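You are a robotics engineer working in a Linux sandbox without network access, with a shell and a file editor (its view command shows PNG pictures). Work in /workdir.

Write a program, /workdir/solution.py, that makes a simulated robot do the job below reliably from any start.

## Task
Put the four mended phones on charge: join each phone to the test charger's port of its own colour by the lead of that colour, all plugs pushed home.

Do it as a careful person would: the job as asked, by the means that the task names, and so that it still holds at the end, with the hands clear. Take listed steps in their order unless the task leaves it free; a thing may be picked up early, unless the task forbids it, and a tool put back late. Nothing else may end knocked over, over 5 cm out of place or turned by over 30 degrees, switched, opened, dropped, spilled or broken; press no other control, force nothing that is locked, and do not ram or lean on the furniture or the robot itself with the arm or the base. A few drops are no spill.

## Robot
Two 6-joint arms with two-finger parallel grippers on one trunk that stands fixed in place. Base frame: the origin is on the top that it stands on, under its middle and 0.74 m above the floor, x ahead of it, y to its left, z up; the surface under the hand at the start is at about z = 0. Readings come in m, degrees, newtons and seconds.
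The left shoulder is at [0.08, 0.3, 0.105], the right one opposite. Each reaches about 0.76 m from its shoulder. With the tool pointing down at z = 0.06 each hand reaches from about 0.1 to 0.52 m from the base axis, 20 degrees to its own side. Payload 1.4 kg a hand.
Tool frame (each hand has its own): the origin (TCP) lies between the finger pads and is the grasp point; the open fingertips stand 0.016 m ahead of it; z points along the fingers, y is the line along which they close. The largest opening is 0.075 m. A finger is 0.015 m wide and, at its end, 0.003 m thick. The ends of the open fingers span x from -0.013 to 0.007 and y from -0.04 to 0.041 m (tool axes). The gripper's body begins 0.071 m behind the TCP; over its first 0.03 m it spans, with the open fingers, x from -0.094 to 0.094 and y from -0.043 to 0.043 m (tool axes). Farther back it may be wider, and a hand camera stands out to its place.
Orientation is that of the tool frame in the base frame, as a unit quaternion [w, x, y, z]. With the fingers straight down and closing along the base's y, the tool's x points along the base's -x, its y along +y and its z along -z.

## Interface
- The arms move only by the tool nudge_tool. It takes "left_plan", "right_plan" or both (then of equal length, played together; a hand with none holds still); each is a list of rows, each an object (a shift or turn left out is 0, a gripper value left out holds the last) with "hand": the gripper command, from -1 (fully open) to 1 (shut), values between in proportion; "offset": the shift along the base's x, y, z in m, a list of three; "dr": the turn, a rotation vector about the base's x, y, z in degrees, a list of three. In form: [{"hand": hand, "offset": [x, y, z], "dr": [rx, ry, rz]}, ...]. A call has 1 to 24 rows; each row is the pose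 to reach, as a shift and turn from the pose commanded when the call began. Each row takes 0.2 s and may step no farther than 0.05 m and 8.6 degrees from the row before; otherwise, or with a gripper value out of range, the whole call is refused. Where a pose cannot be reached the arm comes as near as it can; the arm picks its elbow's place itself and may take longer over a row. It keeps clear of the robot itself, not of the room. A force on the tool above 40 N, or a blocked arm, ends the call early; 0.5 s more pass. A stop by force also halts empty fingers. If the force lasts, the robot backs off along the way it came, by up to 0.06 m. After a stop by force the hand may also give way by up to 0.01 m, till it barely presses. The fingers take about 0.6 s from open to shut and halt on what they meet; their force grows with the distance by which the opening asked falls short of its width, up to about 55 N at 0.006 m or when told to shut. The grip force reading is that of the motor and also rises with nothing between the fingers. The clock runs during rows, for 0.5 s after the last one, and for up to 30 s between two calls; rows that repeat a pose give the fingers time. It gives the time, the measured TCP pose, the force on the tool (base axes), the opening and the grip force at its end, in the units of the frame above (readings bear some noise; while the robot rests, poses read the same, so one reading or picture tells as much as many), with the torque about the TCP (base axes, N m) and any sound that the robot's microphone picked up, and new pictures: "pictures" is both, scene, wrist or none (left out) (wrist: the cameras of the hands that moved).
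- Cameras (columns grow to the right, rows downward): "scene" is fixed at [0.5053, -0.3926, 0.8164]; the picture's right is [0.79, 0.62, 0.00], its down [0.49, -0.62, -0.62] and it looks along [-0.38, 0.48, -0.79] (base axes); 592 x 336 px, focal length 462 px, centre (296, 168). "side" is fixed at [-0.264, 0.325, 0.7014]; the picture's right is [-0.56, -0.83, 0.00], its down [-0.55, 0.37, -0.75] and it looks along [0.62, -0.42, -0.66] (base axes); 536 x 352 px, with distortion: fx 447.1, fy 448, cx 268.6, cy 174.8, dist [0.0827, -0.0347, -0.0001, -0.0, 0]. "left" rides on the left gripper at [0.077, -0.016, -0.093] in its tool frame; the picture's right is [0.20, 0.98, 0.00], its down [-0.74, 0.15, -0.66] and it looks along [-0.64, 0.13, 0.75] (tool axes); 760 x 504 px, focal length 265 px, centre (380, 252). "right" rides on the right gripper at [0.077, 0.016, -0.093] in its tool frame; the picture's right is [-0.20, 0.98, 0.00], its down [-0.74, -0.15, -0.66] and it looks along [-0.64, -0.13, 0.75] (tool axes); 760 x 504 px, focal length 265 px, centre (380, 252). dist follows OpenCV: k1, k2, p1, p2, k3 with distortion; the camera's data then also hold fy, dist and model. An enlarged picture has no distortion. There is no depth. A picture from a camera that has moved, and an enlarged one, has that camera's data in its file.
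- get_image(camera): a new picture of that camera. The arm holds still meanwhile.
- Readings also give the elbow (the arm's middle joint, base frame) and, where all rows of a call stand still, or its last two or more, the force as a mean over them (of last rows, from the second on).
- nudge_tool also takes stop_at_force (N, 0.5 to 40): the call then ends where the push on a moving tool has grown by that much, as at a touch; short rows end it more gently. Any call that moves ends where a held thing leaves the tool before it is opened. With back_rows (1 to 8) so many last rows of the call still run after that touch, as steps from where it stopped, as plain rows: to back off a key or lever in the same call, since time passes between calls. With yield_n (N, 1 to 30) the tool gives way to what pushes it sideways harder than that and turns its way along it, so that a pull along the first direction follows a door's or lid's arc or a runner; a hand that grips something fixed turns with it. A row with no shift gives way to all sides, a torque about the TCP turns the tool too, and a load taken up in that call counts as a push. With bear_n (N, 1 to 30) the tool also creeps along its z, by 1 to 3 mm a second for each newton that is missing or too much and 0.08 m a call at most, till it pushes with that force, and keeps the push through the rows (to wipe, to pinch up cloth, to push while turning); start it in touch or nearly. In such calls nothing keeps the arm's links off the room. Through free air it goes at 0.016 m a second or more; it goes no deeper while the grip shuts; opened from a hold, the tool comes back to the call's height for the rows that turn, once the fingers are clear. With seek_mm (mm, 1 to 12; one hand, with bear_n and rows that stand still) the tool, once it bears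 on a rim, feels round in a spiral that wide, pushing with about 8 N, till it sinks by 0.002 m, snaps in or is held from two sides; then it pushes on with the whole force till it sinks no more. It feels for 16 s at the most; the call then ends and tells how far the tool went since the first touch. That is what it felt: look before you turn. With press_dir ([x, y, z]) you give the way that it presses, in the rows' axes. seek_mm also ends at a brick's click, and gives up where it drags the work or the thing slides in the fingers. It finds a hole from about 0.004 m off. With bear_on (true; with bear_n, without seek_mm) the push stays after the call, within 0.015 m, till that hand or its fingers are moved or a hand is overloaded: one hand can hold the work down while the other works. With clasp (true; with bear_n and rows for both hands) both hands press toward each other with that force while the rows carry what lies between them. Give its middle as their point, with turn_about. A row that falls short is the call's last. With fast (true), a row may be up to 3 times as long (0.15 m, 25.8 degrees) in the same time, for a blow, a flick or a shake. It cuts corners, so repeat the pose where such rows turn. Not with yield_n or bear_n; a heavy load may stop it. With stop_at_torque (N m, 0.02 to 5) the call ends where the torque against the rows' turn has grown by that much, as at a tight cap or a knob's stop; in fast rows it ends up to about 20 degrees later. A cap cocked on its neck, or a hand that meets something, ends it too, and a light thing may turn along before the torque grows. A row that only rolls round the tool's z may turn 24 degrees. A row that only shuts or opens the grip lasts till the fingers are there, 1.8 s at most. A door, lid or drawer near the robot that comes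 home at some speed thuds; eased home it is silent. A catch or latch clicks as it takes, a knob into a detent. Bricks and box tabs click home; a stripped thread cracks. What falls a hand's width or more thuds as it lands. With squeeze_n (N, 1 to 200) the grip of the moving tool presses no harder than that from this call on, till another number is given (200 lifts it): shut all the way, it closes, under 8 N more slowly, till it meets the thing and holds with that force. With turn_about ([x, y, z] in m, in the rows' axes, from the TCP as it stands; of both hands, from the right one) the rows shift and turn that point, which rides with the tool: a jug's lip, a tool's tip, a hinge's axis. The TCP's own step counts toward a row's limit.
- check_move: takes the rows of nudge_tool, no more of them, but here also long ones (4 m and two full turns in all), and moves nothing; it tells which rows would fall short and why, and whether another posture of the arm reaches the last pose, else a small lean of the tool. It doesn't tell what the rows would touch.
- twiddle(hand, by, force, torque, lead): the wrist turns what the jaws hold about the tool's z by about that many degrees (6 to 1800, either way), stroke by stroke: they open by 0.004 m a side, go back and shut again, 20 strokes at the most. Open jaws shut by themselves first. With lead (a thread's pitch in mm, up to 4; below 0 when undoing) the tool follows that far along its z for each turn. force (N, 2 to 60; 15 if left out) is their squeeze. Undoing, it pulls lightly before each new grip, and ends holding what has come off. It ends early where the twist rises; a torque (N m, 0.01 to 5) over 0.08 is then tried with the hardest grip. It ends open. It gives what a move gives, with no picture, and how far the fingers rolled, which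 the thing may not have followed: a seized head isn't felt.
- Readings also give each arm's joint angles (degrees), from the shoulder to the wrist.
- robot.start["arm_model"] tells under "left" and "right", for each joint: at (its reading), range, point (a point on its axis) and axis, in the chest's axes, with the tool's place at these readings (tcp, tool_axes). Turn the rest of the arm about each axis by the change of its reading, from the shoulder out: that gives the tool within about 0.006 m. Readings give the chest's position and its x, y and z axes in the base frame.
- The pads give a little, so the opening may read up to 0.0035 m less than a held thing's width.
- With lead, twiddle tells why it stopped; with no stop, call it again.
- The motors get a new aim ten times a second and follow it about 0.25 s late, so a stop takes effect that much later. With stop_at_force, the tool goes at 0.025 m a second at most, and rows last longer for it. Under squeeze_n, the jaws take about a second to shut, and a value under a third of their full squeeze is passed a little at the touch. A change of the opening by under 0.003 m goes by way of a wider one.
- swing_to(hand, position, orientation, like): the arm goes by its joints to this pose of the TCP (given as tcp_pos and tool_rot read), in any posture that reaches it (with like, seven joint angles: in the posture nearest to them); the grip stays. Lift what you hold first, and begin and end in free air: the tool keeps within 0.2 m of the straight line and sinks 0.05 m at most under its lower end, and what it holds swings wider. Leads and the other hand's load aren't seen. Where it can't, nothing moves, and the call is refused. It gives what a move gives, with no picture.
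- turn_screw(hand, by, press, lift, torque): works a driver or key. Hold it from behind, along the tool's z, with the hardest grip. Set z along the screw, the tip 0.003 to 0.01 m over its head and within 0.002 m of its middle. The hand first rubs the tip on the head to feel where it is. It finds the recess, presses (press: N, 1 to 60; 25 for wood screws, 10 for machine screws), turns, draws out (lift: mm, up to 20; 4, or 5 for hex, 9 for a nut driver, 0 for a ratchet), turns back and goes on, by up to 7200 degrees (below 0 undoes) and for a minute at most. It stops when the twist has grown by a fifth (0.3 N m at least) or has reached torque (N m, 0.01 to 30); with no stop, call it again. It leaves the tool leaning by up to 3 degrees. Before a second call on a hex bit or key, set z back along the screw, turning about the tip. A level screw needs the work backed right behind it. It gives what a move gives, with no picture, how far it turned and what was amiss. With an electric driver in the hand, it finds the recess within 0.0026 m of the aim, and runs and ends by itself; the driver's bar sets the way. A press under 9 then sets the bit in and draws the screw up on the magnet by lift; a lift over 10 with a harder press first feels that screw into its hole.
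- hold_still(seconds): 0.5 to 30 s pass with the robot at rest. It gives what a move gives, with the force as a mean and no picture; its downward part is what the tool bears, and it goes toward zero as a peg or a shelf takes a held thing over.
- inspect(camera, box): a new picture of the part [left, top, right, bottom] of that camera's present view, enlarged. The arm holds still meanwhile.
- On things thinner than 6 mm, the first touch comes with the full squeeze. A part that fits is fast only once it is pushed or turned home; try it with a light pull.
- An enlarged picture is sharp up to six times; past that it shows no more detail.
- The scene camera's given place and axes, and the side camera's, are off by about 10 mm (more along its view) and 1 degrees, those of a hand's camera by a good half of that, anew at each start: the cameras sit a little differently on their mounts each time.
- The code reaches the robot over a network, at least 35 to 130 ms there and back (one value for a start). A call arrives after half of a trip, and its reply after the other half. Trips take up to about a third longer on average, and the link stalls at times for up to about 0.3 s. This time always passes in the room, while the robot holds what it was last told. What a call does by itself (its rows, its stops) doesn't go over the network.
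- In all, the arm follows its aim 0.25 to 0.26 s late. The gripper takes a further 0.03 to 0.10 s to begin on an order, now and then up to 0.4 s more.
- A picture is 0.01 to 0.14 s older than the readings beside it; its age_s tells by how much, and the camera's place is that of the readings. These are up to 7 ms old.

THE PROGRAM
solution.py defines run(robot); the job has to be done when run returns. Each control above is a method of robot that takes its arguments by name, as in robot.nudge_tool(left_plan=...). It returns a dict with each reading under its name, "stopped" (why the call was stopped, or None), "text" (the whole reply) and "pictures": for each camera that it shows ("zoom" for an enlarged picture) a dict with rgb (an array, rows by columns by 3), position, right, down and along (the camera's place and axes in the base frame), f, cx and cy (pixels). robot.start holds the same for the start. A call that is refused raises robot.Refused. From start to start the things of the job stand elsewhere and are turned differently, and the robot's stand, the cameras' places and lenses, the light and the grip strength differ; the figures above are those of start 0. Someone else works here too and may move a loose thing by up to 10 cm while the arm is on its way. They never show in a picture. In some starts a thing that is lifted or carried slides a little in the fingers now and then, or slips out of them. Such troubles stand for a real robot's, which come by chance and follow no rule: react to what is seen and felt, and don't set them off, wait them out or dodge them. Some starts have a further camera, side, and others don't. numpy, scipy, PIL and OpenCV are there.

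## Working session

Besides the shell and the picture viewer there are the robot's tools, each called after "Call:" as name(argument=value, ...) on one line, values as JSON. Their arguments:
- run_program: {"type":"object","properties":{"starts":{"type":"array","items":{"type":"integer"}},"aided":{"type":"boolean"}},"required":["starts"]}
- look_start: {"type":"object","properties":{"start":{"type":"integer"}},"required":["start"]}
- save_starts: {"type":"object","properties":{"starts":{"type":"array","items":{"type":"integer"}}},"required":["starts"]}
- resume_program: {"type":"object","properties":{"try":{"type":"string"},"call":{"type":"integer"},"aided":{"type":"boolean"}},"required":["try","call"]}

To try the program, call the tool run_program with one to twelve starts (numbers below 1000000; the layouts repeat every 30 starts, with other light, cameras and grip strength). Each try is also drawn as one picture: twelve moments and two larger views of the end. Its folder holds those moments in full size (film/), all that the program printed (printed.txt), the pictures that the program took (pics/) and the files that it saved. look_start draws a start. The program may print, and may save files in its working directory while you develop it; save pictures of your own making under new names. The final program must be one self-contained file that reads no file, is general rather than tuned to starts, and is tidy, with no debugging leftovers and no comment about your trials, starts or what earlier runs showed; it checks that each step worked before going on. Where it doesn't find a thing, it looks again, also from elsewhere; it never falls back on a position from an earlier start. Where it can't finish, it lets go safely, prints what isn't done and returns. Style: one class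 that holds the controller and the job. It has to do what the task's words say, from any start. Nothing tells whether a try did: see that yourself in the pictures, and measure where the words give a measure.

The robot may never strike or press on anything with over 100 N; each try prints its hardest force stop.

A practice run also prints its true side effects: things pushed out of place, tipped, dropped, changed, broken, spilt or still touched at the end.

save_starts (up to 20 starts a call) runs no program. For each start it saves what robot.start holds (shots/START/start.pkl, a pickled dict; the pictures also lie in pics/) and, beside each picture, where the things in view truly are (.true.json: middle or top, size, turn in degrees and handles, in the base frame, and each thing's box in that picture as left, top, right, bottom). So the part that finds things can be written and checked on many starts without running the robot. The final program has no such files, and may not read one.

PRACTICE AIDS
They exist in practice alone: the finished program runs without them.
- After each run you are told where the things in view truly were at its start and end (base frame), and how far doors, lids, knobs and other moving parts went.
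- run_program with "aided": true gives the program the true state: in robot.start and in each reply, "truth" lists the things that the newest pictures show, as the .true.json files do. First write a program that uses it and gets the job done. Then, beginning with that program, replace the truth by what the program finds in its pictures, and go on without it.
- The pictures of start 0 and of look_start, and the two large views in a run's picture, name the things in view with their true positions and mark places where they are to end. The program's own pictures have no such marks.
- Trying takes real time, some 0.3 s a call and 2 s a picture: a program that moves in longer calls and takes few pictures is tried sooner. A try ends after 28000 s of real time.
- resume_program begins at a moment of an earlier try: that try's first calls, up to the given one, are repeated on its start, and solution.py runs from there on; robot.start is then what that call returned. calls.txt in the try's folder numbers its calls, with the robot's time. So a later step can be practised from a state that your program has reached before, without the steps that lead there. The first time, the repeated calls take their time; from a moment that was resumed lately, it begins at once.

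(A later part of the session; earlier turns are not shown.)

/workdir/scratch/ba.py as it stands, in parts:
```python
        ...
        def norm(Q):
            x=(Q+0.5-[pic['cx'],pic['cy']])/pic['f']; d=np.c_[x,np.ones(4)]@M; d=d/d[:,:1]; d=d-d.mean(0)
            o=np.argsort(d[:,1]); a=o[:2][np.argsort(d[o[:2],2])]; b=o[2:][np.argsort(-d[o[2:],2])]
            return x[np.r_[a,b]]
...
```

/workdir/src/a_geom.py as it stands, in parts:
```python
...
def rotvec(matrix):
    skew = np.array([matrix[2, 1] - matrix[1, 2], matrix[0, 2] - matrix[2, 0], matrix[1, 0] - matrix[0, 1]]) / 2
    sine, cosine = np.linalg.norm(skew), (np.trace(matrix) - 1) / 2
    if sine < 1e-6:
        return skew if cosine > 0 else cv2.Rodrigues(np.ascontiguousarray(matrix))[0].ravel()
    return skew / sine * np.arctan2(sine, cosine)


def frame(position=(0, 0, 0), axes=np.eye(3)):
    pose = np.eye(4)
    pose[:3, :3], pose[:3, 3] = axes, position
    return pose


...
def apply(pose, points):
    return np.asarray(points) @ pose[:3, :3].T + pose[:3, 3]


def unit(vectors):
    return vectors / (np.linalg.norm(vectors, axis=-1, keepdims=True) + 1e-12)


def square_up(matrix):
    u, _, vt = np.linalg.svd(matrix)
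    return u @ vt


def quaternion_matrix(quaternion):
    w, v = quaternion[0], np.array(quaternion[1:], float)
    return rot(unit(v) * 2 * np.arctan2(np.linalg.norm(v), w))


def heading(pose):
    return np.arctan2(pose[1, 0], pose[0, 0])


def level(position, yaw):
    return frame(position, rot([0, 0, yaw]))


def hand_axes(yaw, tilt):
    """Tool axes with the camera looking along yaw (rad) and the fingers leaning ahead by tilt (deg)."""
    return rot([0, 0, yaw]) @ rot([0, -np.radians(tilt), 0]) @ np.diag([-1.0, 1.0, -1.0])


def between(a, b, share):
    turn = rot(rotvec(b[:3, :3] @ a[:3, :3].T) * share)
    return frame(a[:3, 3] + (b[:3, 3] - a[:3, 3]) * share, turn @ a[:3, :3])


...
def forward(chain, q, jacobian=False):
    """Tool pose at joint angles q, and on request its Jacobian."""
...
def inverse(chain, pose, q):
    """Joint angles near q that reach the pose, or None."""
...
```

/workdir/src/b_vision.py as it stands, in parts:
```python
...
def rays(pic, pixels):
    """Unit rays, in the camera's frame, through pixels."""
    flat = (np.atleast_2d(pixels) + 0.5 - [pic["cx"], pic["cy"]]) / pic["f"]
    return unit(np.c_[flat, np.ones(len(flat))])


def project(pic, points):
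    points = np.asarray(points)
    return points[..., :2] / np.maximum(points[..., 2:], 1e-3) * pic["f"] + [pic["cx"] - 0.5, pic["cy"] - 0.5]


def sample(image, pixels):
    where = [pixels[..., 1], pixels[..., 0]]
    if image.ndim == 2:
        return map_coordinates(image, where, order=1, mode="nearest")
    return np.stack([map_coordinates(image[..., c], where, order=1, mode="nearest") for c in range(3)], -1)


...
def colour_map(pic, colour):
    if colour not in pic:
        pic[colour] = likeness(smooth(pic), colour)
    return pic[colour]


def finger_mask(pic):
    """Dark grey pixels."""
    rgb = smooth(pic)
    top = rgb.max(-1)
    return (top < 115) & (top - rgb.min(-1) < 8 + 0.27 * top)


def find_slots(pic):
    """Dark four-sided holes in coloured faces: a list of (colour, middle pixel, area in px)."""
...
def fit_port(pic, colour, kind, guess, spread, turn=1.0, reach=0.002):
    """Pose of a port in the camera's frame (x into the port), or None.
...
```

```bash
cd /workdir; cat > src/c_arm.py <<'E'

def find_fingertips(pic):
    """Pixels of the two finger ends in a close picture of the open hand, or None."""
    mask = cv2.morphologyEx(finger_mask(pic).astype(np.uint8), cv2.MORPH_OPEN, np.ones((3, 3), np.uint8))
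    count, labels, stats, _ = cv2.connectedComponentsWithStats(mask)
    rooted = [k for k in range(1, count) if stats[k, 1] + stats[k, 3] == mask.shape[0] and stats[k, 4] > 1500]
    rows, columns = np.nonzero(np.isin(labels, rooted))
    tips = []
    for half in (columns < mask.shape[1] / 2, columns >= mask.shape[1] / 2):
        if not half.any() or rows[half].min() < 5:
            return None
        top = rows[half].min()
        end = half & (rows < top + 0.007 * pic["f"])
        if np.ptp(columns[end]) > 0.04 * pic["f"]:
            return None
        tips.append([columns[end].mean(), top + 0.001 * pic["f"]])
    return np.array(tips)


class Trouble(Exception):
    """A step did not work."""


class PhoneCharging:
    """The controller of both arms, and the job."""

    def __init__(self, robot):
        self.robot = robot
        self.reading = robot.start
        self.arms = {hand: self.new_arm(hand) for hand in HANDS}
        self.ports = {}
        self.sightings = []
        self.row = level([0.42, 0, PORT_HEIGHT], 0)

    def note(self, *words):
        pass

    # ------------------------------------------------------------ the arms

    def new_arm(self, hand):
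        start = self.robot.start
        model = start["arm_model"][hand]
        chest = frame(start["chest position"], np.array(start["chest axes"]).T)
        chain = {"home": np.radians(model["at"])[JOINTS],
                 "axes": unit(np.array(model["axis"])[JOINTS] @ chest[:3, :3].T),
                 "points": apply(chest, np.array(model["point"])[JOINTS]),
                 "tool": chest @ frame(model["tcp"], square_up(np.array(model["tool_axes"]).T))}
        mount = inv(chain["tool"]) @ self.read_camera(start["pictures"][hand])
        return {"chain": chain, "range": np.radians(model["range"])[JOINTS], "side": 1 if hand == "left" else -1,
                "q": chain["home"].copy(), "aim": chain["home"].copy(), "edges": np.array([-DEADBAND, DEADBAND]),
                "read_mount": mount, "mount": mount.copy(), "error": np.zeros(9)}

    @staticmethod
    def read_camera(pic):
        return frame(pic["position"], square_up(np.array([pic["right"], pic["down"], pic["along"]]).T))

    def take(self, reply):
        """Keep a reply's readings; the joint angles are sharpened by the finer reading of the tool."""
        self.reading = reply
        for hand, arm in self.arms.items():
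            coarse = np.radians(reply[hand + "_joint angles"])[JOINTS]
            pose, jac = forward(arm["chain"], coarse, True)
            turn = rotvec(quaternion_matrix(reply[hand + "_tool_rot"]) @ pose[:3, :3].T)
            error = np.r_[np.array(reply[hand + "_tcp_pos"]) - pose[:3, 3], turn]
            weight = np.array([14.0] * 3 + [1.0] * 3)
            system = np.vstack([jac * weight[:, None], np.eye(6)])
            arm["q"] = coarse + np.linalg.lstsq(system, np.r_[error * weight, np.zeros(6)], rcond=None)[0]
        return reply

    def tool(self, hand, q=None, error=None):
        """Best estimate of the tool's true pose."""
        arm = self.arms[hand]
        q, error = arm["q"] if q is None else q, arm["error"] if error is None else error
        return forward(arm["chain"], q + error[:6]) @ frame(error[6:])

    def solve(self, hand, pose, near=None, margin=2.5):
        """Joint readings at which the tool truly has this pose, or None."""
        arm = self.arms[hand]
        near = arm["q"] if near is None else near
        q = inverse(arm["chain"], pose @ frame(-arm["error"][6:]), near + arm["error"][:6])
        if q is None:
            return None
        q = q - arm["error"][:6]
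        low, high = (arm["range"] + np.radians([margin, -margin])).T
        return q if (q > low).all() and (q < high).all() else None

    def send(self, hand, aims, **options):
        """Command joint aims, one to a row."""
        arm = self.arms[hand]
        grip = options.pop("grip", None)
        steps, last = [], arm["aim"]
        for aim in aims:
            distance, angle = gap(forward(arm["chain"], aim), forward(arm["chain"], last))
            count = int(max(1, np.ceil(distance / 0.045), np.ceil(angle / 7.5)))
            steps += [last + (aim - last) * (k + 1) / count for k in range(count)]
            last = aim
        for first in range(0, len(steps), 24):
            origin, rows = forward(arm["chain"], arm["aim"]), []
            for aim in steps[first:first + 24]:
                pose = forward(arm["chain"], aim)
                rows.append({"offset": (pose[:3, 3] - origin[:3, 3]).tolist(),
                             "dr": np.degrees(rotvec(pose[:3, :3] @ origin[:3, :3].T)).tolist()})
                if grip is not None:
                    rows[-1]["hand"] = float(grip)
            reply = self.take(self.robot.nudge_tool(**{hand + "_plan": rows}, **options))
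            arm["aim"] = aim
            if reply["stopped"] or "out of reach" in reply["text"]:
                self.note("SEND", reply["stopped"], reply["text"])
                arm["aim"] = arm["q"].copy()
                raise Trouble(f"the {hand} arm did not get through its move")
        return reply

    def follow(self, hand, path, learn=True, **options):
        """Lead the joints along a path. Each aim runs ahead of its joint by that joint's friction."""
        arm = self.arms[hand]
        middle, half = arm["edges"].mean(0), (arm["edges"][1] - arm["edges"][0]) / 2
        start, lead = arm["q"], arm["aim"] - arm["q"]
        marks = [start] + list(path)
        aims, way = [], np.zeros(6)
        for k in range(len(path)):
            ahead = marks[min(k + 3, len(path))] - marks[k]
            way = np.clip(way + ahead / np.radians(0.06), -1, 1) if k == 0 or len(path) - k > 2 else way
            if k == 0:
                aims += [start + lead + (middle + half * way - lead) * share for share in (0.5, 0.85)]
            aims.append(path[k] + middle + half * way)
        reply = self.send(hand, aims + [aims[-1]], **options)
        if learn:
            miss = np.clip(path[-1] - arm["q"], -0.01, 0.01) * (np.abs(way) == 1)
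            arm["edges"] += miss * np.array([np.where(way < 0, 0.5, 0.15), np.where(way > 0, 0.5, 0.15)])
        return reply

    def plan(self, hand, poses, step=0.03, turn=6.0, least=1):
        """Joint path along straight lines through true tool poses, or None."""
        path, last, q = [], self.tool(hand), self.arms[hand]["q"]
        for pose in poses:
            distance, angle = gap(last, pose)
            count = int(max(least, np.ceil(distance / step), np.ceil(angle / turn)))
            for k in range(count):
                q = self.solve(hand, between(last, pose, (k + 1) / count), q, margin=1.5)
                if q is None:
                    return None
                path.append(q)
            last = pose
        return path

    def go(self, hand, *poses, step=0.03, turn=6.0, least=1, **options):
        path = self.plan(hand, poses, step, turn, least)
        if path is None:
            raise Trouble(f"the {hand} arm cannot reach")
        return self.follow(hand, path, **options)

    def open_to(self, hand, width):
        arm = self.arms[hand]
        return self.send(hand, [arm["aim"]] * 3, grip=1 - 2 * width / FULL_OPENING)

    # ------------------------------------------------------------ the cameras

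    def look(self, hand, point=None, zoom=1.0):
        """A picture from a hand's camera; with a point (camera frame), an enlarged one around it."""
        arm = self.arms[hand]
        if point is None:
            pic = dict(self.robot.get_image(camera=hand)["pictures"][hand])
        else:
            whole = self.robot.start["pictures"][hand]
            size = np.array(whole["rgb"].shape[1::-1])
            corner = np.clip(project(whole, point) - size / zoom / 2, 0, size - size / zoom)
            box = [int(round(value)) for value in np.r_[corner, corner + size / zoom]]
            pic = dict(self.robot.inspect(camera=hand, box=box)["pictures"]["zoom"])
        q = inverse(arm["chain"], self.read_camera(pic) @ inv(arm["read_mount"]), arm["q"])
        pic.update(hand=hand, q=arm["q"] if q is None else q)
        pic["pose"] = self.camera(hand, pic["q"])
        return pic

    def camera(self, hand, q=None, error=None):
        return self.tool(hand, q, error) @ self.arms[hand]["mount"]

    def look_at(self, hand, place, zoom):
        return self.look(hand, apply(inv(self.camera(hand)), place), zoom)

    def find_own_fingers(self, hand):
        """Tie the camera to the fingers by where it sees their open ends."""
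        arm = self.arms[hand]
        pic = self.look(hand, apply(inv(arm["mount"]), TIP), 3.2)
        tips = find_fingertips(pic)
        if tips is None:
            return False
        sight = rays(pic, tips) @ arm["mount"][:3, :3].T
        span = self.reading[hand + "_grip_width"] + 2 * TIP_INSET
        depth = np.linalg.lstsq(np.c_[-sight[0], sight[1]], [0, span, 0], rcond=None)[0]
        place = TIP - (sight * depth[:, None]).mean(0)
        self.note("fingers", hand, tips, (place - arm["read_mount"][:3, 3]) * 1e3,
                  (sight[1] * depth[1] - sight[0] * depth[0]) * 1e3)
        if np.linalg.norm(place - arm["read_mount"][:3, 3]) > 0.018:
            return False
        arm["mount"][:3, 3] = place
        return True

    def spot_ports(self, pic):
        """Measure every empty port that a picture shows."""
        upright = pic["pose"][:3, :3].T @ self.row[:3, :3]
        for colour, pixel, area in find_slots(pic):
            sight = rays(pic, pixel)[0]
            facing = abs(sight @ upright[:, 0])
            depths = {kind: pic["f"] * np.sqrt(np.prod(SLOT[kind] + RIM) * facing / sight[2] ** 3 / area)
                      for kind in KINDS}
            flanks = apply(frame(sight * depths["wide"], upright), [[0, y, 0] for y in (-0.018, 0.018)])
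            same = sample(colour_map(pic, colour), project(pic, flanks)) > 0.5
            kind = "narrow" if same.all() else "wide"
            guess = frame(sight * depths[kind], upright)
            if same[0] != same[1] or abs((pic["pose"] @ guess)[2, 3] - PORT_HEIGHT) > 0.04:
                continue
            fit = fit_port(pic, colour, kind, guess, 0.02, turn=5.0)
            if fit and fit["share"] > 0.7:
                self.sightings.append((pic["hand"], pic["q"], (colour, kind), fit["pose"]))
                self.ports.setdefault((colour, kind), pic["pose"] @ fit["pose"])

    def calibrate(self):
        """Fit the places of the ports and the errors of both arms to all sightings of ports."""
        names = sorted(self.ports)

        def unpack(x):
            row = level([x[18], 0, PORT_HEIGHT], x[19])
            return row, {name: row @ frame(x[20 + 3 * k:23 + 3 * k]) for k, name in enumerate(names)}

        def misfit(x):
            ports, cameras, out = unpack(x)[1], {}, []
            for hand, q, name, seen in self.sightings:
                key = hand, q.tobytes()
                if key not in cameras:
                    cameras[key] = inv(self.camera(hand, q, x[:9] if hand == "left" else x[9:18]))
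                expected = cameras[key] @ ports[name]
                off, sight = seen[:3, 3] - expected[:3, 3], unit(seen[:3, 3])
                out += [(off - 0.6 * (off @ sight) * sight) / 0.0012,
                        rotvec(seen[:3, :3] @ expected[:3, :3].T) / np.radians(1.5)]
            out = np.concatenate(out)
            return np.r_[np.sign(out) * 2 * np.sqrt(np.log1p(out ** 2 / 4)), x / spread]

        spread = np.r_[([0.035] * 6 + [0.003] * 3) * 2, 10, 1, [0.001, 10, 0.001] * len(names)]
        ahead = np.median([port[0, 3] for port in self.ports.values()])
        guess = np.r_[self.arms["left"]["error"], self.arms["right"]["error"], ahead, heading(self.row),
                      np.ravel([[0, self.ports[name][1, 3], 0] for name in names])]
        x = least_squares(misfit, guess, x_scale=np.minimum(spread, 0.03), method="lm", max_nfev=1500).x
        self.arms["left"]["error"], self.arms["right"]["error"] = x[:9], x[9:18]
        self.row, self.ports = unpack(x)
        self.note("calib", len(self.sightings), np.degrees(x[:6]), x[6:9] * 1e3, np.degrees(x[9:15]), x[15:18] * 1e3,
                  "\n row", x[18], np.degrees(x[19]), {n: (p[:3, 3] * 1e3).round(1).tolist() for n, p in self.ports.items()},
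                  "\n rms", np.sqrt((misfit(x)[:-len(x)].reshape(-1, 6) ** 2).mean(0)))

    def park(self, hand):
        side = self.arms[hand]["side"]
        self.go(hand, frame([0.38, 0.30 * side, 0.13], hand_axes(0, 10)))

    def survey(self):
        """Find the eight ports, and learn each arm's errors from them."""
        for hand in HANDS:
            side = self.arms[hand]["side"]
            tied = False
            for x, y, z, yaw, tilt in ((0.31, 0.19, 0.10, 0, 0), (0.36, 0.16, 0.11, 0, 25),
                                       (0.35, 0.0, 0.10, 20, 30), (0.34, 0.2, 0.09, -30, 25)):
                self.go(hand, frame([x, y * side, z], hand_axes(np.radians(yaw * side), tilt)))
                tied = tied or self.find_own_fingers(hand)
                if tilt:
                    for turn in (-22, 22):
                        camera = self.camera(hand)[:3, 3]
                        ahead = self.row[0, 3] - camera[0]
                        across = camera[1] + ahead * np.tan(np.radians(yaw * side + turn))
                        self.spot_ports(self.look_at(hand, [self.row[0, 3], across, PORT_HEIGHT], 3.0))
                    if self.ports:
                        self.row[0, 3] = np.median([port[0, 3] for port in self.ports.values()])
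                    self.note(hand, tied, [s[2] for s in self.sightings if s[0] == hand])
            self.park(hand)
        self.calibrate()

E
cat > src/z_dev.py <<'E'

import pickle, time, traceback
np.set_printoptions(precision=2, suppress=True, linewidth=170)
class Dev(PhoneCharging):
    def __init__(self, robot):
        super().__init__(robot); self.pics=[]; self.t0=time.time()
    def note(self, *w): print(f"[{self.reading['clock']:.0f}]", *w)
    def look(self, *a, **k):
        pic = super().look(*a, **k)
        self.pics.append({k: v for k, v in pic.items()}); self.pics[-1]['mount']=self.arms[pic['hand']]['mount'].copy(); self.pics[-1]['clock']=self.reading['clock']
        return pic
    def state(self): return {k: v for k, v in self.__dict__.items() if k not in ('robot', 'pics', 'reading')}
    def dump(self):
        pickle.dump(dict(pics=self.pics, state=self.state()), open('dev.pkl', 'wb'))
def run(robot):
    job = Dev(robot)
    try: experiment(job)
    except Exception: traceback.print_exc(file=__import__('sys').stdout)
    job.dump()
E
cat > scratch/e1.py <<'E'
def experiment(job):
    job.survey()
    rng=np.random.default_rng(0)
    for hand in HANDS:
        side=job.arms[hand]['side']
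        base=frame([0.33,0.1*side,0.08],hand_axes(0,30)); job.go(hand,base)
        for k in range(24):
            d=rng.normal(size=3)*[0.001,0.002,0.004][k%3]
            if k%6==5: d=np.array([0.012,0,0])
            if k%6==0 and k: d=np.array([-0.012,0,0])
            T=frame(job.tool(hand)[:3,3]+d,base[:3,:3]); q0=job.arms[hand]['q']; qd=job.solve(hand,T)
            job.go(hand,T,step=0.0015,least=4); E=job.tool(hand)
            print(hand,'d',d*1e3,'err',(apply(E,TIP)-apply(T,TIP))*1e3,'dq',np.degrees(qd-q0),'miss',np.degrees(job.arms[hand]['q']-qd))
        print(np.degrees(job.arms[hand]['edges']))
        job.park(hand)
E
cat > mk.sh <<'E'
#!/bin/bash
cd /workdir; cat src/[a-y]_*.py src/z_dev.py "$@" > solution.py; python3 -m py_compile solution.py; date
E
chmod +x mk.sh; ./mk.sh scratch/e1.py
```

```text
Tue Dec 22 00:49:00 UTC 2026
```

Call:
run_program(starts=[0,1], aided=true)

```text
start 0: the program ran to its end; ended at 156 s after 78 calls; force stops 0; side effects: none; picture: runs/009_start0/film.png
truly, at the start (base frame, m): green lead middle [0.271, -0.092, 0.002]; wide green plug middle [0.36, -0.061, 0.004], turned -93.0 degrees; narrow green plug middle [0.356, -0.133, 0.004], turned -93.0 degrees; red lead middle [0.219, 0.275, 0.002]; wide red plug middle [0.277, 0.201, 0.004], turned -119.0 degrees; narrow red plug middle [0.312, 0.264, 0.004], turned -119.0 degrees; blue lead middle [0.177, -0.024, 0.003]; wide blue plug middle [0.271, -0.019, 0.004], turned -110.0 degrees; narrow blue plug middle [0.248, -0.085, 0.004], turned -109.0 degrees; yellow lead middle [0.194, 0.145, 0.002]; wide yellow plug middle [0.252, 0.071, 0.004], turned -120.0 degrees; narrow yellow plug middle [0.287, 0.134, 0.004], turned -120.0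 degrees; green phone middle [0.459, 0.275, 0.031], turned -90.0 degrees; large camera middle [0.365, -0.309, 0.016], turned -86.0 degrees; logic board middle [0.365, -0.365, 0.015], turned -86.0 degrees; red phone middle [0.459, 0.187, 0.031], turned -90.0 degrees
truly, at the end (base frame, m): green lead middle [0.271, -0.092, 0.002]; wide green plug middle [0.36, -0.061, 0.004], turned -93.0 degrees; narrow green plug middle [0.356, -0.133, 0.004], turned -93.0 degrees; red lead middle [0.219, 0.275, 0.002]; wide red plug middle [0.277, 0.201, 0.004], turned -119.0 degrees; narrow red plug middle [0.312, 0.264, 0.004], turned -119.0 degrees; blue lead middle [0.177, -0.024, 0.003]; wide blue plug middle [0.271, -0.019, 0.004], turned -110.0 degrees; narrow blue plug middle [0.248, -0.085, 0.004], turned -109.0 degrees; yellow lead middle [0.194, 0.145, 0.002]; wide yellow plug middle [0.252, 0.071, 0.004], turned -120.0 degrees; narrow yellow plug middle [0.287, 0.134, 0.004], turned -120.0 degrees; large camera middle [0.365, -0.309, 0.016], turned -86.0 degrees; green phone middle [0.459, 0.275, 0.031], turned -90.0 degrees; logic board middle [0.365, -0.365, 0.015], turned -86.0 degrees; small camera middle [0.289, -0.309, 0.016], turned -90.0 degrees
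  -0.01 -0.16  0.16]
right d [-12.   0.   0.] err [ 0.52 -1.2  -0.52] dq [ 1.67 -1.82  1.81  0.49  0.86  1.59] miss [-0.11  0.    0.13 -0.1   0.15 -0.16]
right d [-1.47  0.5   2.06] err [-0.65  1.24 -0.17] dq [ 0.15 -0.31 -0.18  0.47 -0.14  0.2 ] miss [ 0.18 -0.09  0.16 -0.2  -0.04  0.28]
right d [ 0.64 -2.34 -5.36] err [-0.5  -1.57 -2.86] dq [-0.34  0.13  1.08 -1.15 -0.02 -0.44] miss [-0.02  0.14  0.46 -0.28  0.19 -0.09]
right d [-1.4   0.5   0.99] err [-0.04  0.94  0.26] dq [ 0.14 -0.48  0.3  -0.1  -0.14  0.2 ] miss [ 0.12  0.05 -0.09 -0.04 -0.02 -0.15]
right d [-0.33 -2.15  1.75] err [-0.93 -1.47 -1.29] dq [-0.25 -0.4  -0.03  0.46 -0.03  0.03] miss [-0.01  0.27 -0.13  0.48  0.1  -0.04]
right d [12.  0.  0.] err [0.71 1.51 1.66] dq [-1.64  1.27 -1.03 -1.39 -0.75 -1.58] miss [ 0.05 -0.1  -0.18 -0.12 -0.13 -0.18]
right d [-12.   0.   0.] err [1.34 0.4  1.25] dq [ 1.64 -1.47  1.29  1.13  0.79  1.84] miss [-0.14 -0.17 -0.01 -0.23 -0.02  0.25]
right d [ 0.22 -0.15  0.4 ] err [ 0.06 -1.   -0.24] dq [-0.03  0.33 -0.53  0.54 -0.04 -0.42] miss [-0.16 -0.22  0.3  -0.18 -0.04  0.08]
right d [ 2.78 -3.03  5.68] err [0.19 0.28 1.76] dq [-0.8  -0.23 -1.08  1.1  -0.34 -1.02] miss [ 0.   -0.02 -0.38  0.38 -0.02  0.01]
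right d [0.73 0.84 1.16] err [-0.6   0.85 -0.04] dq [ 0.04  0.22 -0.49  0.3   0.04  0.03] miss [ 0.27 -0.09  0.15 -0.17  0.16 -0.07]
right d [1.58 1.69 0.15] err [ 0.08 -1.02 -0.25] dq [-0.02  0.62 -0.71  0.27 -0.06  0.31] miss [-0.13 -0.18  0.26 -0.13  0.04  0.18]
right d [12.  0.  0.] err [-0.06 -0.28 -0.06] dq [-1.55  1.87 -1.83 -0.53 -0.7  -1.82] miss [-0.08  0.09 -0.13  0.16 -0.12 -0.19]
right d [-12.   0.   0.] err [ 1.33 -0.52  1.31] dq [ 1.57 -1.96  1.96  0.37  0.72  1.64] miss [-0.25  0.34 -0.72  0.6  -0.08 -0.13]
right d [-2.06 -2.09  0.54] err [ 0.66 -0.15 -0.13] dq [-0.03 -0.91  0.85 -0.26 -0.03 -0.15] miss [-0.21  0.28 -0.32  0.25 -0.19  0.1 ]
right d [ 1.43  5.29 -0.06] err [ 1.38 -0.97  0.06] dq [ 0.67  0.87 -0.78 -0.14  0.37  0.35] miss [-0.11 -0.03  0.1  -0.24  0.28 -0.11]
right d [1.04 1.4  1.15] err [ 0.99 -0.23  0.96] dq [-0.12  0.41 -0.75  0.42 -0.37 -0.12] miss [-0.05 -0.1  -0.03 -0.11  0.14 -0.12]
right d [-4.73  2.46  0.68] err [0.31 0.41 1.54] dq [ 0.86 -0.17 -0.1   0.78  0.18  0.92] miss [ 0.06 -0.21 -0.05 -0.03  0.08 -0.05]
right d [12.  0.  0.] err [ 0.25  2.25 -0.36] dq [-1.57  2.06 -2.11 -0.15 -0.67 -1.42] miss [ 0.29  0.18 -0.04 -0.27  0.15  0.41]
[[-0.44 -1.27 -1.22 -0.67 -0.74 -0.92]
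 [ 0.37  0.84  1.16  0.65  0.79  0.78]]

start 1: the program ran to its end; ended at 156 s after 76 calls; force stops 0; side effects: none; picture: runs/009_start1/film.png
truly, at the start (base frame, m): green lead middle [0.302, 0.003, 0.002]; wide green plug middle [0.393, -0.022, 0.004], turned -127.0 degrees; narrow green plug middle [0.348, -0.079, 0.004], turned -128.0 degrees; red lead middle [0.282, 0.2, 0.002]; wide red plug middle [0.375, 0.219, 0.004], turned -55.0 degrees; narrow red plug middle [0.333, 0.278, 0.004], turned -55.0 degrees; blue lead middle [0.313, -0.277, 0.002]; wide blue plug middle [0.374, -0.204, 0.004], turned -62.0 degrees; narrow blue plug middle [0.407, -0.268, 0.004], turned -62.0 degrees; yellow lead middle [0.279, 0.104, 0.002]; wide yellow plug middle [0.344, 0.038, 0.004], turned -115.0 degrees; narrow yellow plug middle [0.372, 0.099, 0.004], turned -114.0 degrees; large camera middle [0.415, -0.359, 0.016], turned -86.0 degrees; small camera middle [0.339, -0.359, 0.016], turned -90.0 degrees; green phone middle [0.509, 0.225, 0.031], turned -90.0 degrees; logic board middle [0.415, -0.415, 0.015], turned -86.0 degrees
truly, at the end (base frame, m): green lead middle [0.302, 0.003, 0.002]; wide green plug middle [0.393, -0.022, 0.004], turned -127.0 degrees; narrow green plug middle [0.348, -0.079, 0.004], turned -128.0 degrees; red lead middle [0.282, 0.2, 0.002]; wide red plug middle [0.375, 0.219, 0.004], turned -55.0 degrees; narrow red plug middle [0.333, 0.278, 0.004], turned -55.0 degrees; blue lead middle [0.313, -0.277, 0.002]; wide blue plug middle [0.374, -0.204, 0.004], turned -62.0 degrees; narrow blue plug middle [0.407, -0.268, 0.004], turned -62.0 degrees; yellow lead middle [0.279, 0.104, 0.002];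 wide yellow plug middle [0.344, 0.038, 0.004], turned -115.0 degrees; narrow yellow plug middle [0.372, 0.099, 0.004], turned -114.0 degrees; small camera middle [0.339, -0.359, 0.016], turned -90.0 degrees; large camera middle [0.415, -0.359, 0.016], turned -86.0 degrees; selfie camera middle [0.349, -0.415, 0.015], turned -85.0 degrees; logic board middle [0.415, -0.415, 0.015], turned -86.0 degrees
0.04 -0.16  0.1 ]
right d [-12.   0.   0.] err [1.89 0.58 0.86] dq [ 1.67 -1.9   1.98  0.31  0.91  1.79] miss [-0.33  0.35 -0.6   0.22 -0.35 -0.11]
right d [-1.47  0.5   2.06] err [ 0.3  -0.14 -0.21] dq [ 0.41 -0.25 -0.19  0.49  0.38  0.19] miss [ 0.01 -0.08  0.18 -0.2   0.17  0.28]
right d [ 0.64 -2.34 -5.36] err [-0.8   0.51 -2.24] dq [-0.47  0.07  1.14 -1.28 -0.35 -0.74] miss [-0.04  0.16  0.27 -0.33 -0.4  -0.25]
right d [-1.4   0.5   0.99] err [-1.32 -1.12 -1.29] dq [ 0.45 -0.25  0.09  0.2   0.56  0.65] miss [ 0.02  0.1   0.08  0.24 -0.05 -0.27]
right d [-0.33 -2.15  1.75] err [0.11 0.37 1.32] dq [-0.25 -0.86  0.58 -0.23 -0.04  0.04] miss [-0.06 -0.18 -0.1   0.09 -0.14  0.15]
right d [12.  0.  0.] err [-0.74  0.28  0.08] dq [-1.47  1.96 -1.96 -0.32 -0.46 -1.65] miss [ 0.07 -0.33  0.38 -0.31 -0.09  0.03]
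right d [-12.   0.   0.] err [ 0.63 -0.2   0.56] dq [ 1.63 -1.54  1.44  0.92  0.75  1.63] miss [-0.13 -0.15  0.08 -0.18 -0.11 -0.25]
right d [ 0.22 -0.15  0.4 ] err [ 1.85 -0.07  0.41] dq [-0.03  0.16 -0.3   0.34  0.05  0.09] miss [-0.14  0.17 -0.21 -0.09  0.18  0.09]
right d [ 2.78 -3.03  5.68] err [-1.08  0.4   0.32] dq [-0.9  -0.27 -1.06  1.11 -0.58 -1.11] miss [ 0.3   0.1  -0.22  0.43  0.27  0.22]
right d [0.73 0.84 1.16] err [-0.71  0.02 -0.86] dq [-0.07 -0.01 -0.23  0.01 -0.18  0.01] miss [ 0.08  0.04  0.12 -0.01  0.01  0.12]
right d [1.58 1.69 0.15] err [-1.44  0.56 -0.72] dq [ 0.05  0.4  -0.4  -0.11  0.04  0.01] miss [ 0.3   0.06  0.06  0.1   0.09 -0.12]
right d [12.  0.  0.] err [-0.06  0.23 -0.22] dq [-1.56  1.65 -1.61 -0.68 -0.59 -1.11] miss [ 0.16  0.06  0.02 -0.05  0.23 -0.04]
right d [-12.   0.   0.] err [1.36 0.58 1.41] dq [ 1.42 -1.82  1.78  0.53  0.39  1.59] miss [-0.02 -0.12 -0.07 -0.23  0.1  -0.12]
right d [-2.06 -2.09  0.54] err [ 1.55  0.68 -0.55] dq [-0.09 -0.33  0.09  0.63 -0.15  0.01] miss [-0.24  0.17 -0.02 -0.38 -0.25  0.05]
right d [ 1.43  5.29 -0.06] err [-0.39 -0.49  0.68] dq [ 0.67  1.23 -1.28  0.42  0.42  0.37] miss [ 0.04  0.04 -0.25  0.45  0.14  0.18]
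right d [1.04 1.4  1.15] err [-1.01 -1.06 -0.75] dq [ 0.    0.14 -0.37 -0.   -0.12 -0.14] miss [ 0.02 -0.1   0.24  0.07  0.06 -0.01]
right d [-4.73  2.46  0.68] err [ 0.59 -0.15  0.18] dq [ 0.93 -0.49  0.34  0.27  0.3   0.95] miss [-0.12 -0.11  0.12 -0.21 -0.05  0.04]
right d [12.  0.  0.] err [-0.59 -0.21  0.38] dq [-1.53  1.9  -1.95 -0.32 -0.59 -1.67] miss [-0.06 -0.11 -0.01  0.15 -0.22 -0.1 ]
[[-0.54 -1.11 -1.26 -0.63 -0.82 -0.76]
 [ 0.45  0.85  0.75  0.76  1.    0.61]]
```

```bash
cd /workdir; cat runs/009_start0/printed.txt | cut -c1-330 | head -48; echo; grep -v "^left d\|^right d" runs/009_start1/printed.txt | cut -c1-400
```

```text
[2] fingers left [[123.52 209.85]
 [610.43 294.85]] [0.1  0.72 0.13] [ 0.06 78.5   0.04]
[5] left True [('red', 'wide'), ('green', 'wide'), ('yellow', 'wide'), ('red', 'narrow'), ('green', 'narrow')]
[8] left True [('red', 'wide'), ('green', 'wide'), ('yellow', 'wide'), ('red', 'narrow'), ('green', 'narrow'), ('blue', 'wide'), ('blue', 'narrow'), ('red', 'narrow'), ('red', 'wide'), ('green', 'wide'), ('yellow', 'wide'), ('blue', 'wide')]
[12] left True [('red', 'wide'), ('green', 'wide'), ('yellow', 'wide'), ('red', 'narrow'), ('green', 'narrow'), ('blue', 'wide'), ('blue', 'narrow'), ('red', 'narrow'), ('red', 'wide'), ('green', 'wide'), ('yellow', 'wide'), ('blue', 'wide'), ('green', 'wide'), ('yellow', 'wide'), ('blue', 'narrow'), ('blue', 'wide'), ('red', 'n
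[18] fingers right [[  1.5  218.85]
 [649.22 273.85]] [-21.77   3.36  29.64] [-15.7   73.79 -10.75]
[20] right False [('yellow', 'narrow'), ('blue', 'narrow')]
[23] fingers right [[279.6  102.85]
 [638.11 278.85]] [ -4.   -13.37  -8.04] [-32.16  51.94 -18.86]
[23] right True [('yellow', 'narrow'), ('blue', 'narrow'), ('yellow', 'narrow'), ('blue', 'narrow'), ('blue', 'wide'), ('red', 'wide'), ('green', 'wide'), ('yellow', 'wide'), ('blue', 'wide')]
[27] right True [('yellow', 'narrow'), ('blue', 'narrow'), ('yellow', 'narrow'), ('blue', 'narrow'), ('blue', 'wide'), ('red', 'wide'), ('green', 'wide'), ('yellow', 'wide'), ('blue', 'wide'), ('yellow', 'narrow'), ('green', 'wide'), ('yellow', 'wide'), ('yellow', 'narrow'), ('blue', 'wide'), ('blue', 'narrow')]
[30] calib 33 [ 1.18  0.55 -1.34 -0.66 -0.2   2.96] [-2.56 -1.52  1.74] [ 1.7   0.25  2.48 -4.76 -0.28  1.37] [-3.39  6.02  6.11] 
 row 0.39060853327864353 -0.7196590461502356 {('blue', 'narrow'): [389.5, -73.2, 31.5], ('blue', 'wide'): [390.0, -2.1, 31.5], ('green', 'narrow'): [394.3, 261.4, 30.6], ('green', 'wide'): [391.2, 68.7, 31.3], ('red', 'narrow'): [392.9, 175.7, 30.9], ('red', 'wide'): [392.1, 104.7, 30.8], ('yellow', 'narrow'): [389.2, -155.8, 30
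 rms [0.9  0.64 1.35 0.82 0.96 0.5 ]
left d [ 0.13 -0.13  0.64] err [1.36 0.26 0.48] dq [ 0.23 -0.25  0.23 -0.25  0.53  0.42] miss [-0.24 -0.13  0.1  -0.32 -0.11 -0.03]
left d [ 0.21 -1.07  0.72] err [ 0.59  1.93 -2.  ] dq [ 0.15  0.41 -0.66  0.57  0.07 -0.06] miss [-0.06  0.28  0.14 -0.1   0.4  -0.31]
left d [ 5.22  3.79 -2.81] err [ 0.02 -2.34  1.06] dq [-1.48 -0.01  0.77 -1.58 -1.01 -1.18] miss [ 0.16  0.19 -0.46  0.23 -0.21  0.19]
left d [-1.27 -0.62  0.04] err [ 0.   -0.46  0.05] dq [ 0.4   0.   -0.02  0.23  0.43  0.36] miss [-0.1  -0.   -0.02 -0.02 -0.26  0.16]
left d [-4.65 -0.44 -2.49] err [ 0.38  0.47 -1.21] dq [ 0.81 -0.44  1.02 -0.3   0.54  0.53] miss [-0.1   0.21  0.03 -0.09  0.   -0.01]
left d [12.  0.  0.] err [-1.44 -1.14 -2.08] dq [-1.52  1.69 -1.63 -0.73 -0.65 -1.57] miss [ 0.1   0.28  0.06 -0.02 -0.37  0.01]
left d [-12.   0.   0.] err [-0.58  1.59 -1.44] dq [ 1.73 -2.02  2.14  0.15  1.1   1.78] miss [-0.02  0.11  0.15  0.1   0.17 -0.19]
left d [ 2.73 -1.33  0.7 ] err [ 1.16 -0.56 -0.61] dq [-0.28  0.24 -0.32 -0.37 -0.29 -0.1 ] miss [ 0.07  0.31 -0.14 -0.15  0.27  0.19]
left d [ 3.61  0.38 -2.97] err [-1.2  -0.47  0.11] dq [-0.64  0.65  0.02 -0.87 -0.5  -0.74] miss [ 0.19 -0.01 -0.06  0.28  0.05  0.31]
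left d [-0.92 -0.46  0.22] err [ 0.9  -0.57  1.3 ] dq [ 0.21 -0.18  0.16 -0.06  0.11  0.08] miss [ 0.08 -0.16 -0.02 -0.14  0.27  0.37]
left d [-2.02 -0.42 -0.32] err [-0.97 -0.09 -0.51] dq [ 0.22  0.06 -0.11  0.46 -0.15 -0.08] miss [ 0.13  0.04  0.03  0.11 -0.   -0.09]
left d [12.  0.  0.] err [-0.13 -0.45  0.49] dq [-1.49  1.69 -1.66 -0.64 -0.54 -1.24] miss [ 0.06  0.06 -0.2   0.17 -0.08 -0.33]
left d [-12.   0.   0.] err [ 1.13 -0.08 -0.23] dq [ 1.52 -1.86  1.9   0.44  0.71  1.86] miss [-0.05  0.41 -0.41  0.2   0.1  -0.13]
left d [ 2.99 -2.52  3.03] err [ 0.24  1.54 -1.04] dq [-0.1   0.47 -1.16  0.44 -0.16 -0.02] miss [-0.18 -0.13  0.4  -0.31  0.05 -0.06]
left d [5.38 3.13 1.06] err [-0.72 -1.46 -0.02] dq [-1.17  0.27 -0.49 -0.17 -0.59 -1.25] miss [ 0.27 -0.03  0.07 -0.1   0.08  0.36]
left d [-0.31  1.46  1.96] err [ 2.11 -1.    1.65] dq [-0.14 -0.24 -0.24  0.58 -0.03 -0.24] miss [-0.15  0.03 -0.31 -0.16 -0.09 -0.02]
left d [3.6  2.63 0.71] err [-0.68 -0.48 -0.03] dq [-0.78  0.46 -0.72  0.4  -0.28 -0.88] miss [ 0.01 -0.01 -0.03  0.08 -0.28 -0.22]
left d [12.  0.  0.] err [-0.03  0.21  0.71] dq [-1.27  1.86 -1.9  -0.39 -0.24 -1.  ] miss [-0.19  0.04 -0.28  0.32 -0.39 -0.39]
left d [-12.   0.   0.] err [-0.77  0.68 -0.48] dq [ 1.54 -1.99  2.14  0.18  0.94  1.7 ] miss [0.   0.03 0.01 0.25 0.07 0.32]
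left d [ 1.39 -2.37 -1.32] err [ 0.17 -0.05  0.33] dq [ 0.16  0.43 -0.08 -0.59  0.   -0.16] miss [-0.06 -0.01 -0.07  0.06 -0.07  0.13]
left d [-1.75 -4.68  6.96] err [-0.03  1.22 -1.41] dq [ 0.91  0.12 -1.78  1.95  0.4   0.69] miss [-0.12  0.03  0.26 -0.15  0.06  0.04]
left d [-0.5   0.33 -0.26] err [1.72 0.39 0.3 ] dq [-0.03 -0.26  0.37 -0.3  -0.12 -0.18] miss [-0.23  0.23 -0.31  0.04 -0.05 -0.26]
left d [3.17 2.64 1.27] err [ 0.82 -0.86  1.04] dq [-0.78  0.   -0.26 -0.02 -0.36 -0.71] miss [ 0.03 -0.   -0.17 -0.05  0.04  0.09]
left d [12.  0.  0.] err [-2.25  1.76 -0.66] dq [-1.38  2.09 -2.27 -0.01 -0.59 -1.39] miss [ 0.15 -0.41  0.58  0.04  0.29  0.09]
[[-0.49 -1.41 -1.19 -1.12 -0.72 -0.77]
 [ 0.43  0.88  1.11  0.7   0.71  0.73]]
right d [ 1.   -0.62  1.82] err [-0.59 -0.19 -3.61] dq [ 0.11  1.14 -1.86  2.09  0.68  0.53] miss [ 0.11  0.44  0.27 -0.2   0.17  0.35]
right d [-2.64 -1.32  1.87] err [-0.33  0.54 -2.1 ] dq [ 0.1  -1.07  0.74 -0.11 -0.09 -0.15] miss [-0.09  0.26  0.13 -0.23 -0.38 -0.15]
right d [0.2  8.01 0.75] err [ 0.28 -1.01 -0.88] dq [ 1.32  1.13 -1.25  0.36  0.86  1.35] miss [-0.07  0.18 -0.03  0.09  0.16 -0.02]
right d [-0.63 -0.38 -1.09] err [ 1.19 -1.4   0.16] dq [-0.07 -0.35  0.66 -0.6  -0.21 -0.11] miss [-0.28  0.28 -0.4   0.42  0.07  0.08]
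right d [-2.56  1.26  1.16] err [ 0.6   0.03 -1.77] dq [ 0.44 -0.54  0.33 -0.04 -0.01  0.08] miss [-0.09  0.26  0.12 -0.27 -0.01  0.18]
right d [12.  0.  0.] err [-1.11  0.81 -0.68] dq [-1.53  1.72 -1.65 -0.71 -0.62 -1.76] miss [ 0.12  0.01  0.1  -0.01 -0.16  0.16]
right d [-12.   0.   0.] err [ 0.52 -1.2  -0.52] dq [ 1.67 -1.82  1.81  0.49  0.86  1.59] miss [-0.11  0.    0.13 -0.1   0.15 -0.16]

[2] fingers left [[128.27 232.85]
 [630.06 321.85]] [ 0.48 -1.36  5.89] [-0.42 78.6  -0.29]
[5] left True [('red', 'narrow'), ('red', 'wide'), ('green', 'wide'), ('red', 'narrow'), ('green', 'narrow')]
[8] left True [('red', 'narrow'), ('red', 'wide'), ('green', 'wide'), ('red', 'narrow'), ('green', 'narrow'), ('green', 'wide'), ('yellow', 'wide'), ('blue', 'wide'), ('blue', 'narrow'), ('red', 'wide'), ('green', 'narrow'), ('green', 'wide')]
[12] left True [('red', 'narrow'), ('red', 'wide'), ('green', 'wide'), ('red', 'narrow'), ('green', 'narrow'), ('green', 'wide'), ('yellow', 'wide'), ('blue', 'wide'), ('blue', 'narrow'), ('red', 'wide'), ('green', 'narrow'), ('green', 'wide'), ('green', 'wide'), ('yellow', 'narrow'), ('yellow', 'wide'), ('blue', 'narrow'), ('blue', 'wide'), ('red', 'narrow'), ('green', 'narrow')]
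[18] fingers right [[125.21 311.85]
 [628.4  233.85]] [-0.45  1.97  5.67] [-1.03 78.18 -0.7 ]
[20] right True [('yellow', 'narrow'), ('blue', 'narrow'), ('green', 'wide'), ('yellow', 'wide'), ('blue', 'narrow'), ('blue', 'wide')]
[23] right True [('yellow', 'narrow'), ('blue', 'narrow'), ('green', 'wide'), ('yellow', 'wide'), ('blue', 'narrow'), ('blue', 'wide'), ('yellow', 'narrow'), ('yellow', 'wide'), ('blue', 'wide'), ('red', 'wide'), ('red', 'narrow'), ('green', 'wide'), ('yellow', 'wide')]
[27] right True [('yellow', 'narrow'), ('blue', 'narrow'), ('green', 'wide'), ('yellow', 'wide'), ('blue', 'narrow'), ('blue', 'wide'), ('yellow', 'narrow'), ('yellow', 'wide'), ('blue', 'wide'), ('red', 'wide'), ('red', 'narrow'), ('green', 'wide'), ('yellow', 'wide'), ('yellow', 'narrow'), ('blue', 'narrow'), ('red', 'narrow'), ('green', 'narrow'), ('green', 'wide'), ('yellow', 'wide'), ('blue',
[31] calib 39 [-0.11 -0.33 -0.15  0.65  0.99  2.32] [-3.36  2.03  1.52] [ 2.09  0.43 -2.1  -1.11 -1.31 -1.23] [-2.97 -2.51  1.49] 
 row 0.4378708929768333 1.5394774961890612 {('blue', 'narrow'): [440.3, -104.3, 30.8], ('blue', 'wide'): [438.7, -32.8, 31.0], ('green', 'narrow'): [432.4, 227.1, 31.1], ('green', 'wide'): [436.2, 36.8, 31.3], ('red', 'narrow'): [434.3, 142.4, 30.7], ('red', 'wide'): [436.1, 71.9, 30.9], ('yellow', 'narrow'): [443.1, -188.9, 31.2], ('yellow', 'wide'): [437.6, 2.0, 31.1]} 
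 rms [1.31 0.48 1.84 1.23 1.25 0.77]
[[-0.47 -1.3  -1.16 -1.05 -0.66 -0.63]
 [ 0.56  0.82  0.92  0.69  1.11  0.78]]
[[-0.54 -1.11 -1.26 -0.63 -0.82 -0.76]
 [ 0.45  0.85  0.75  0.76  1.    0.61]]
```

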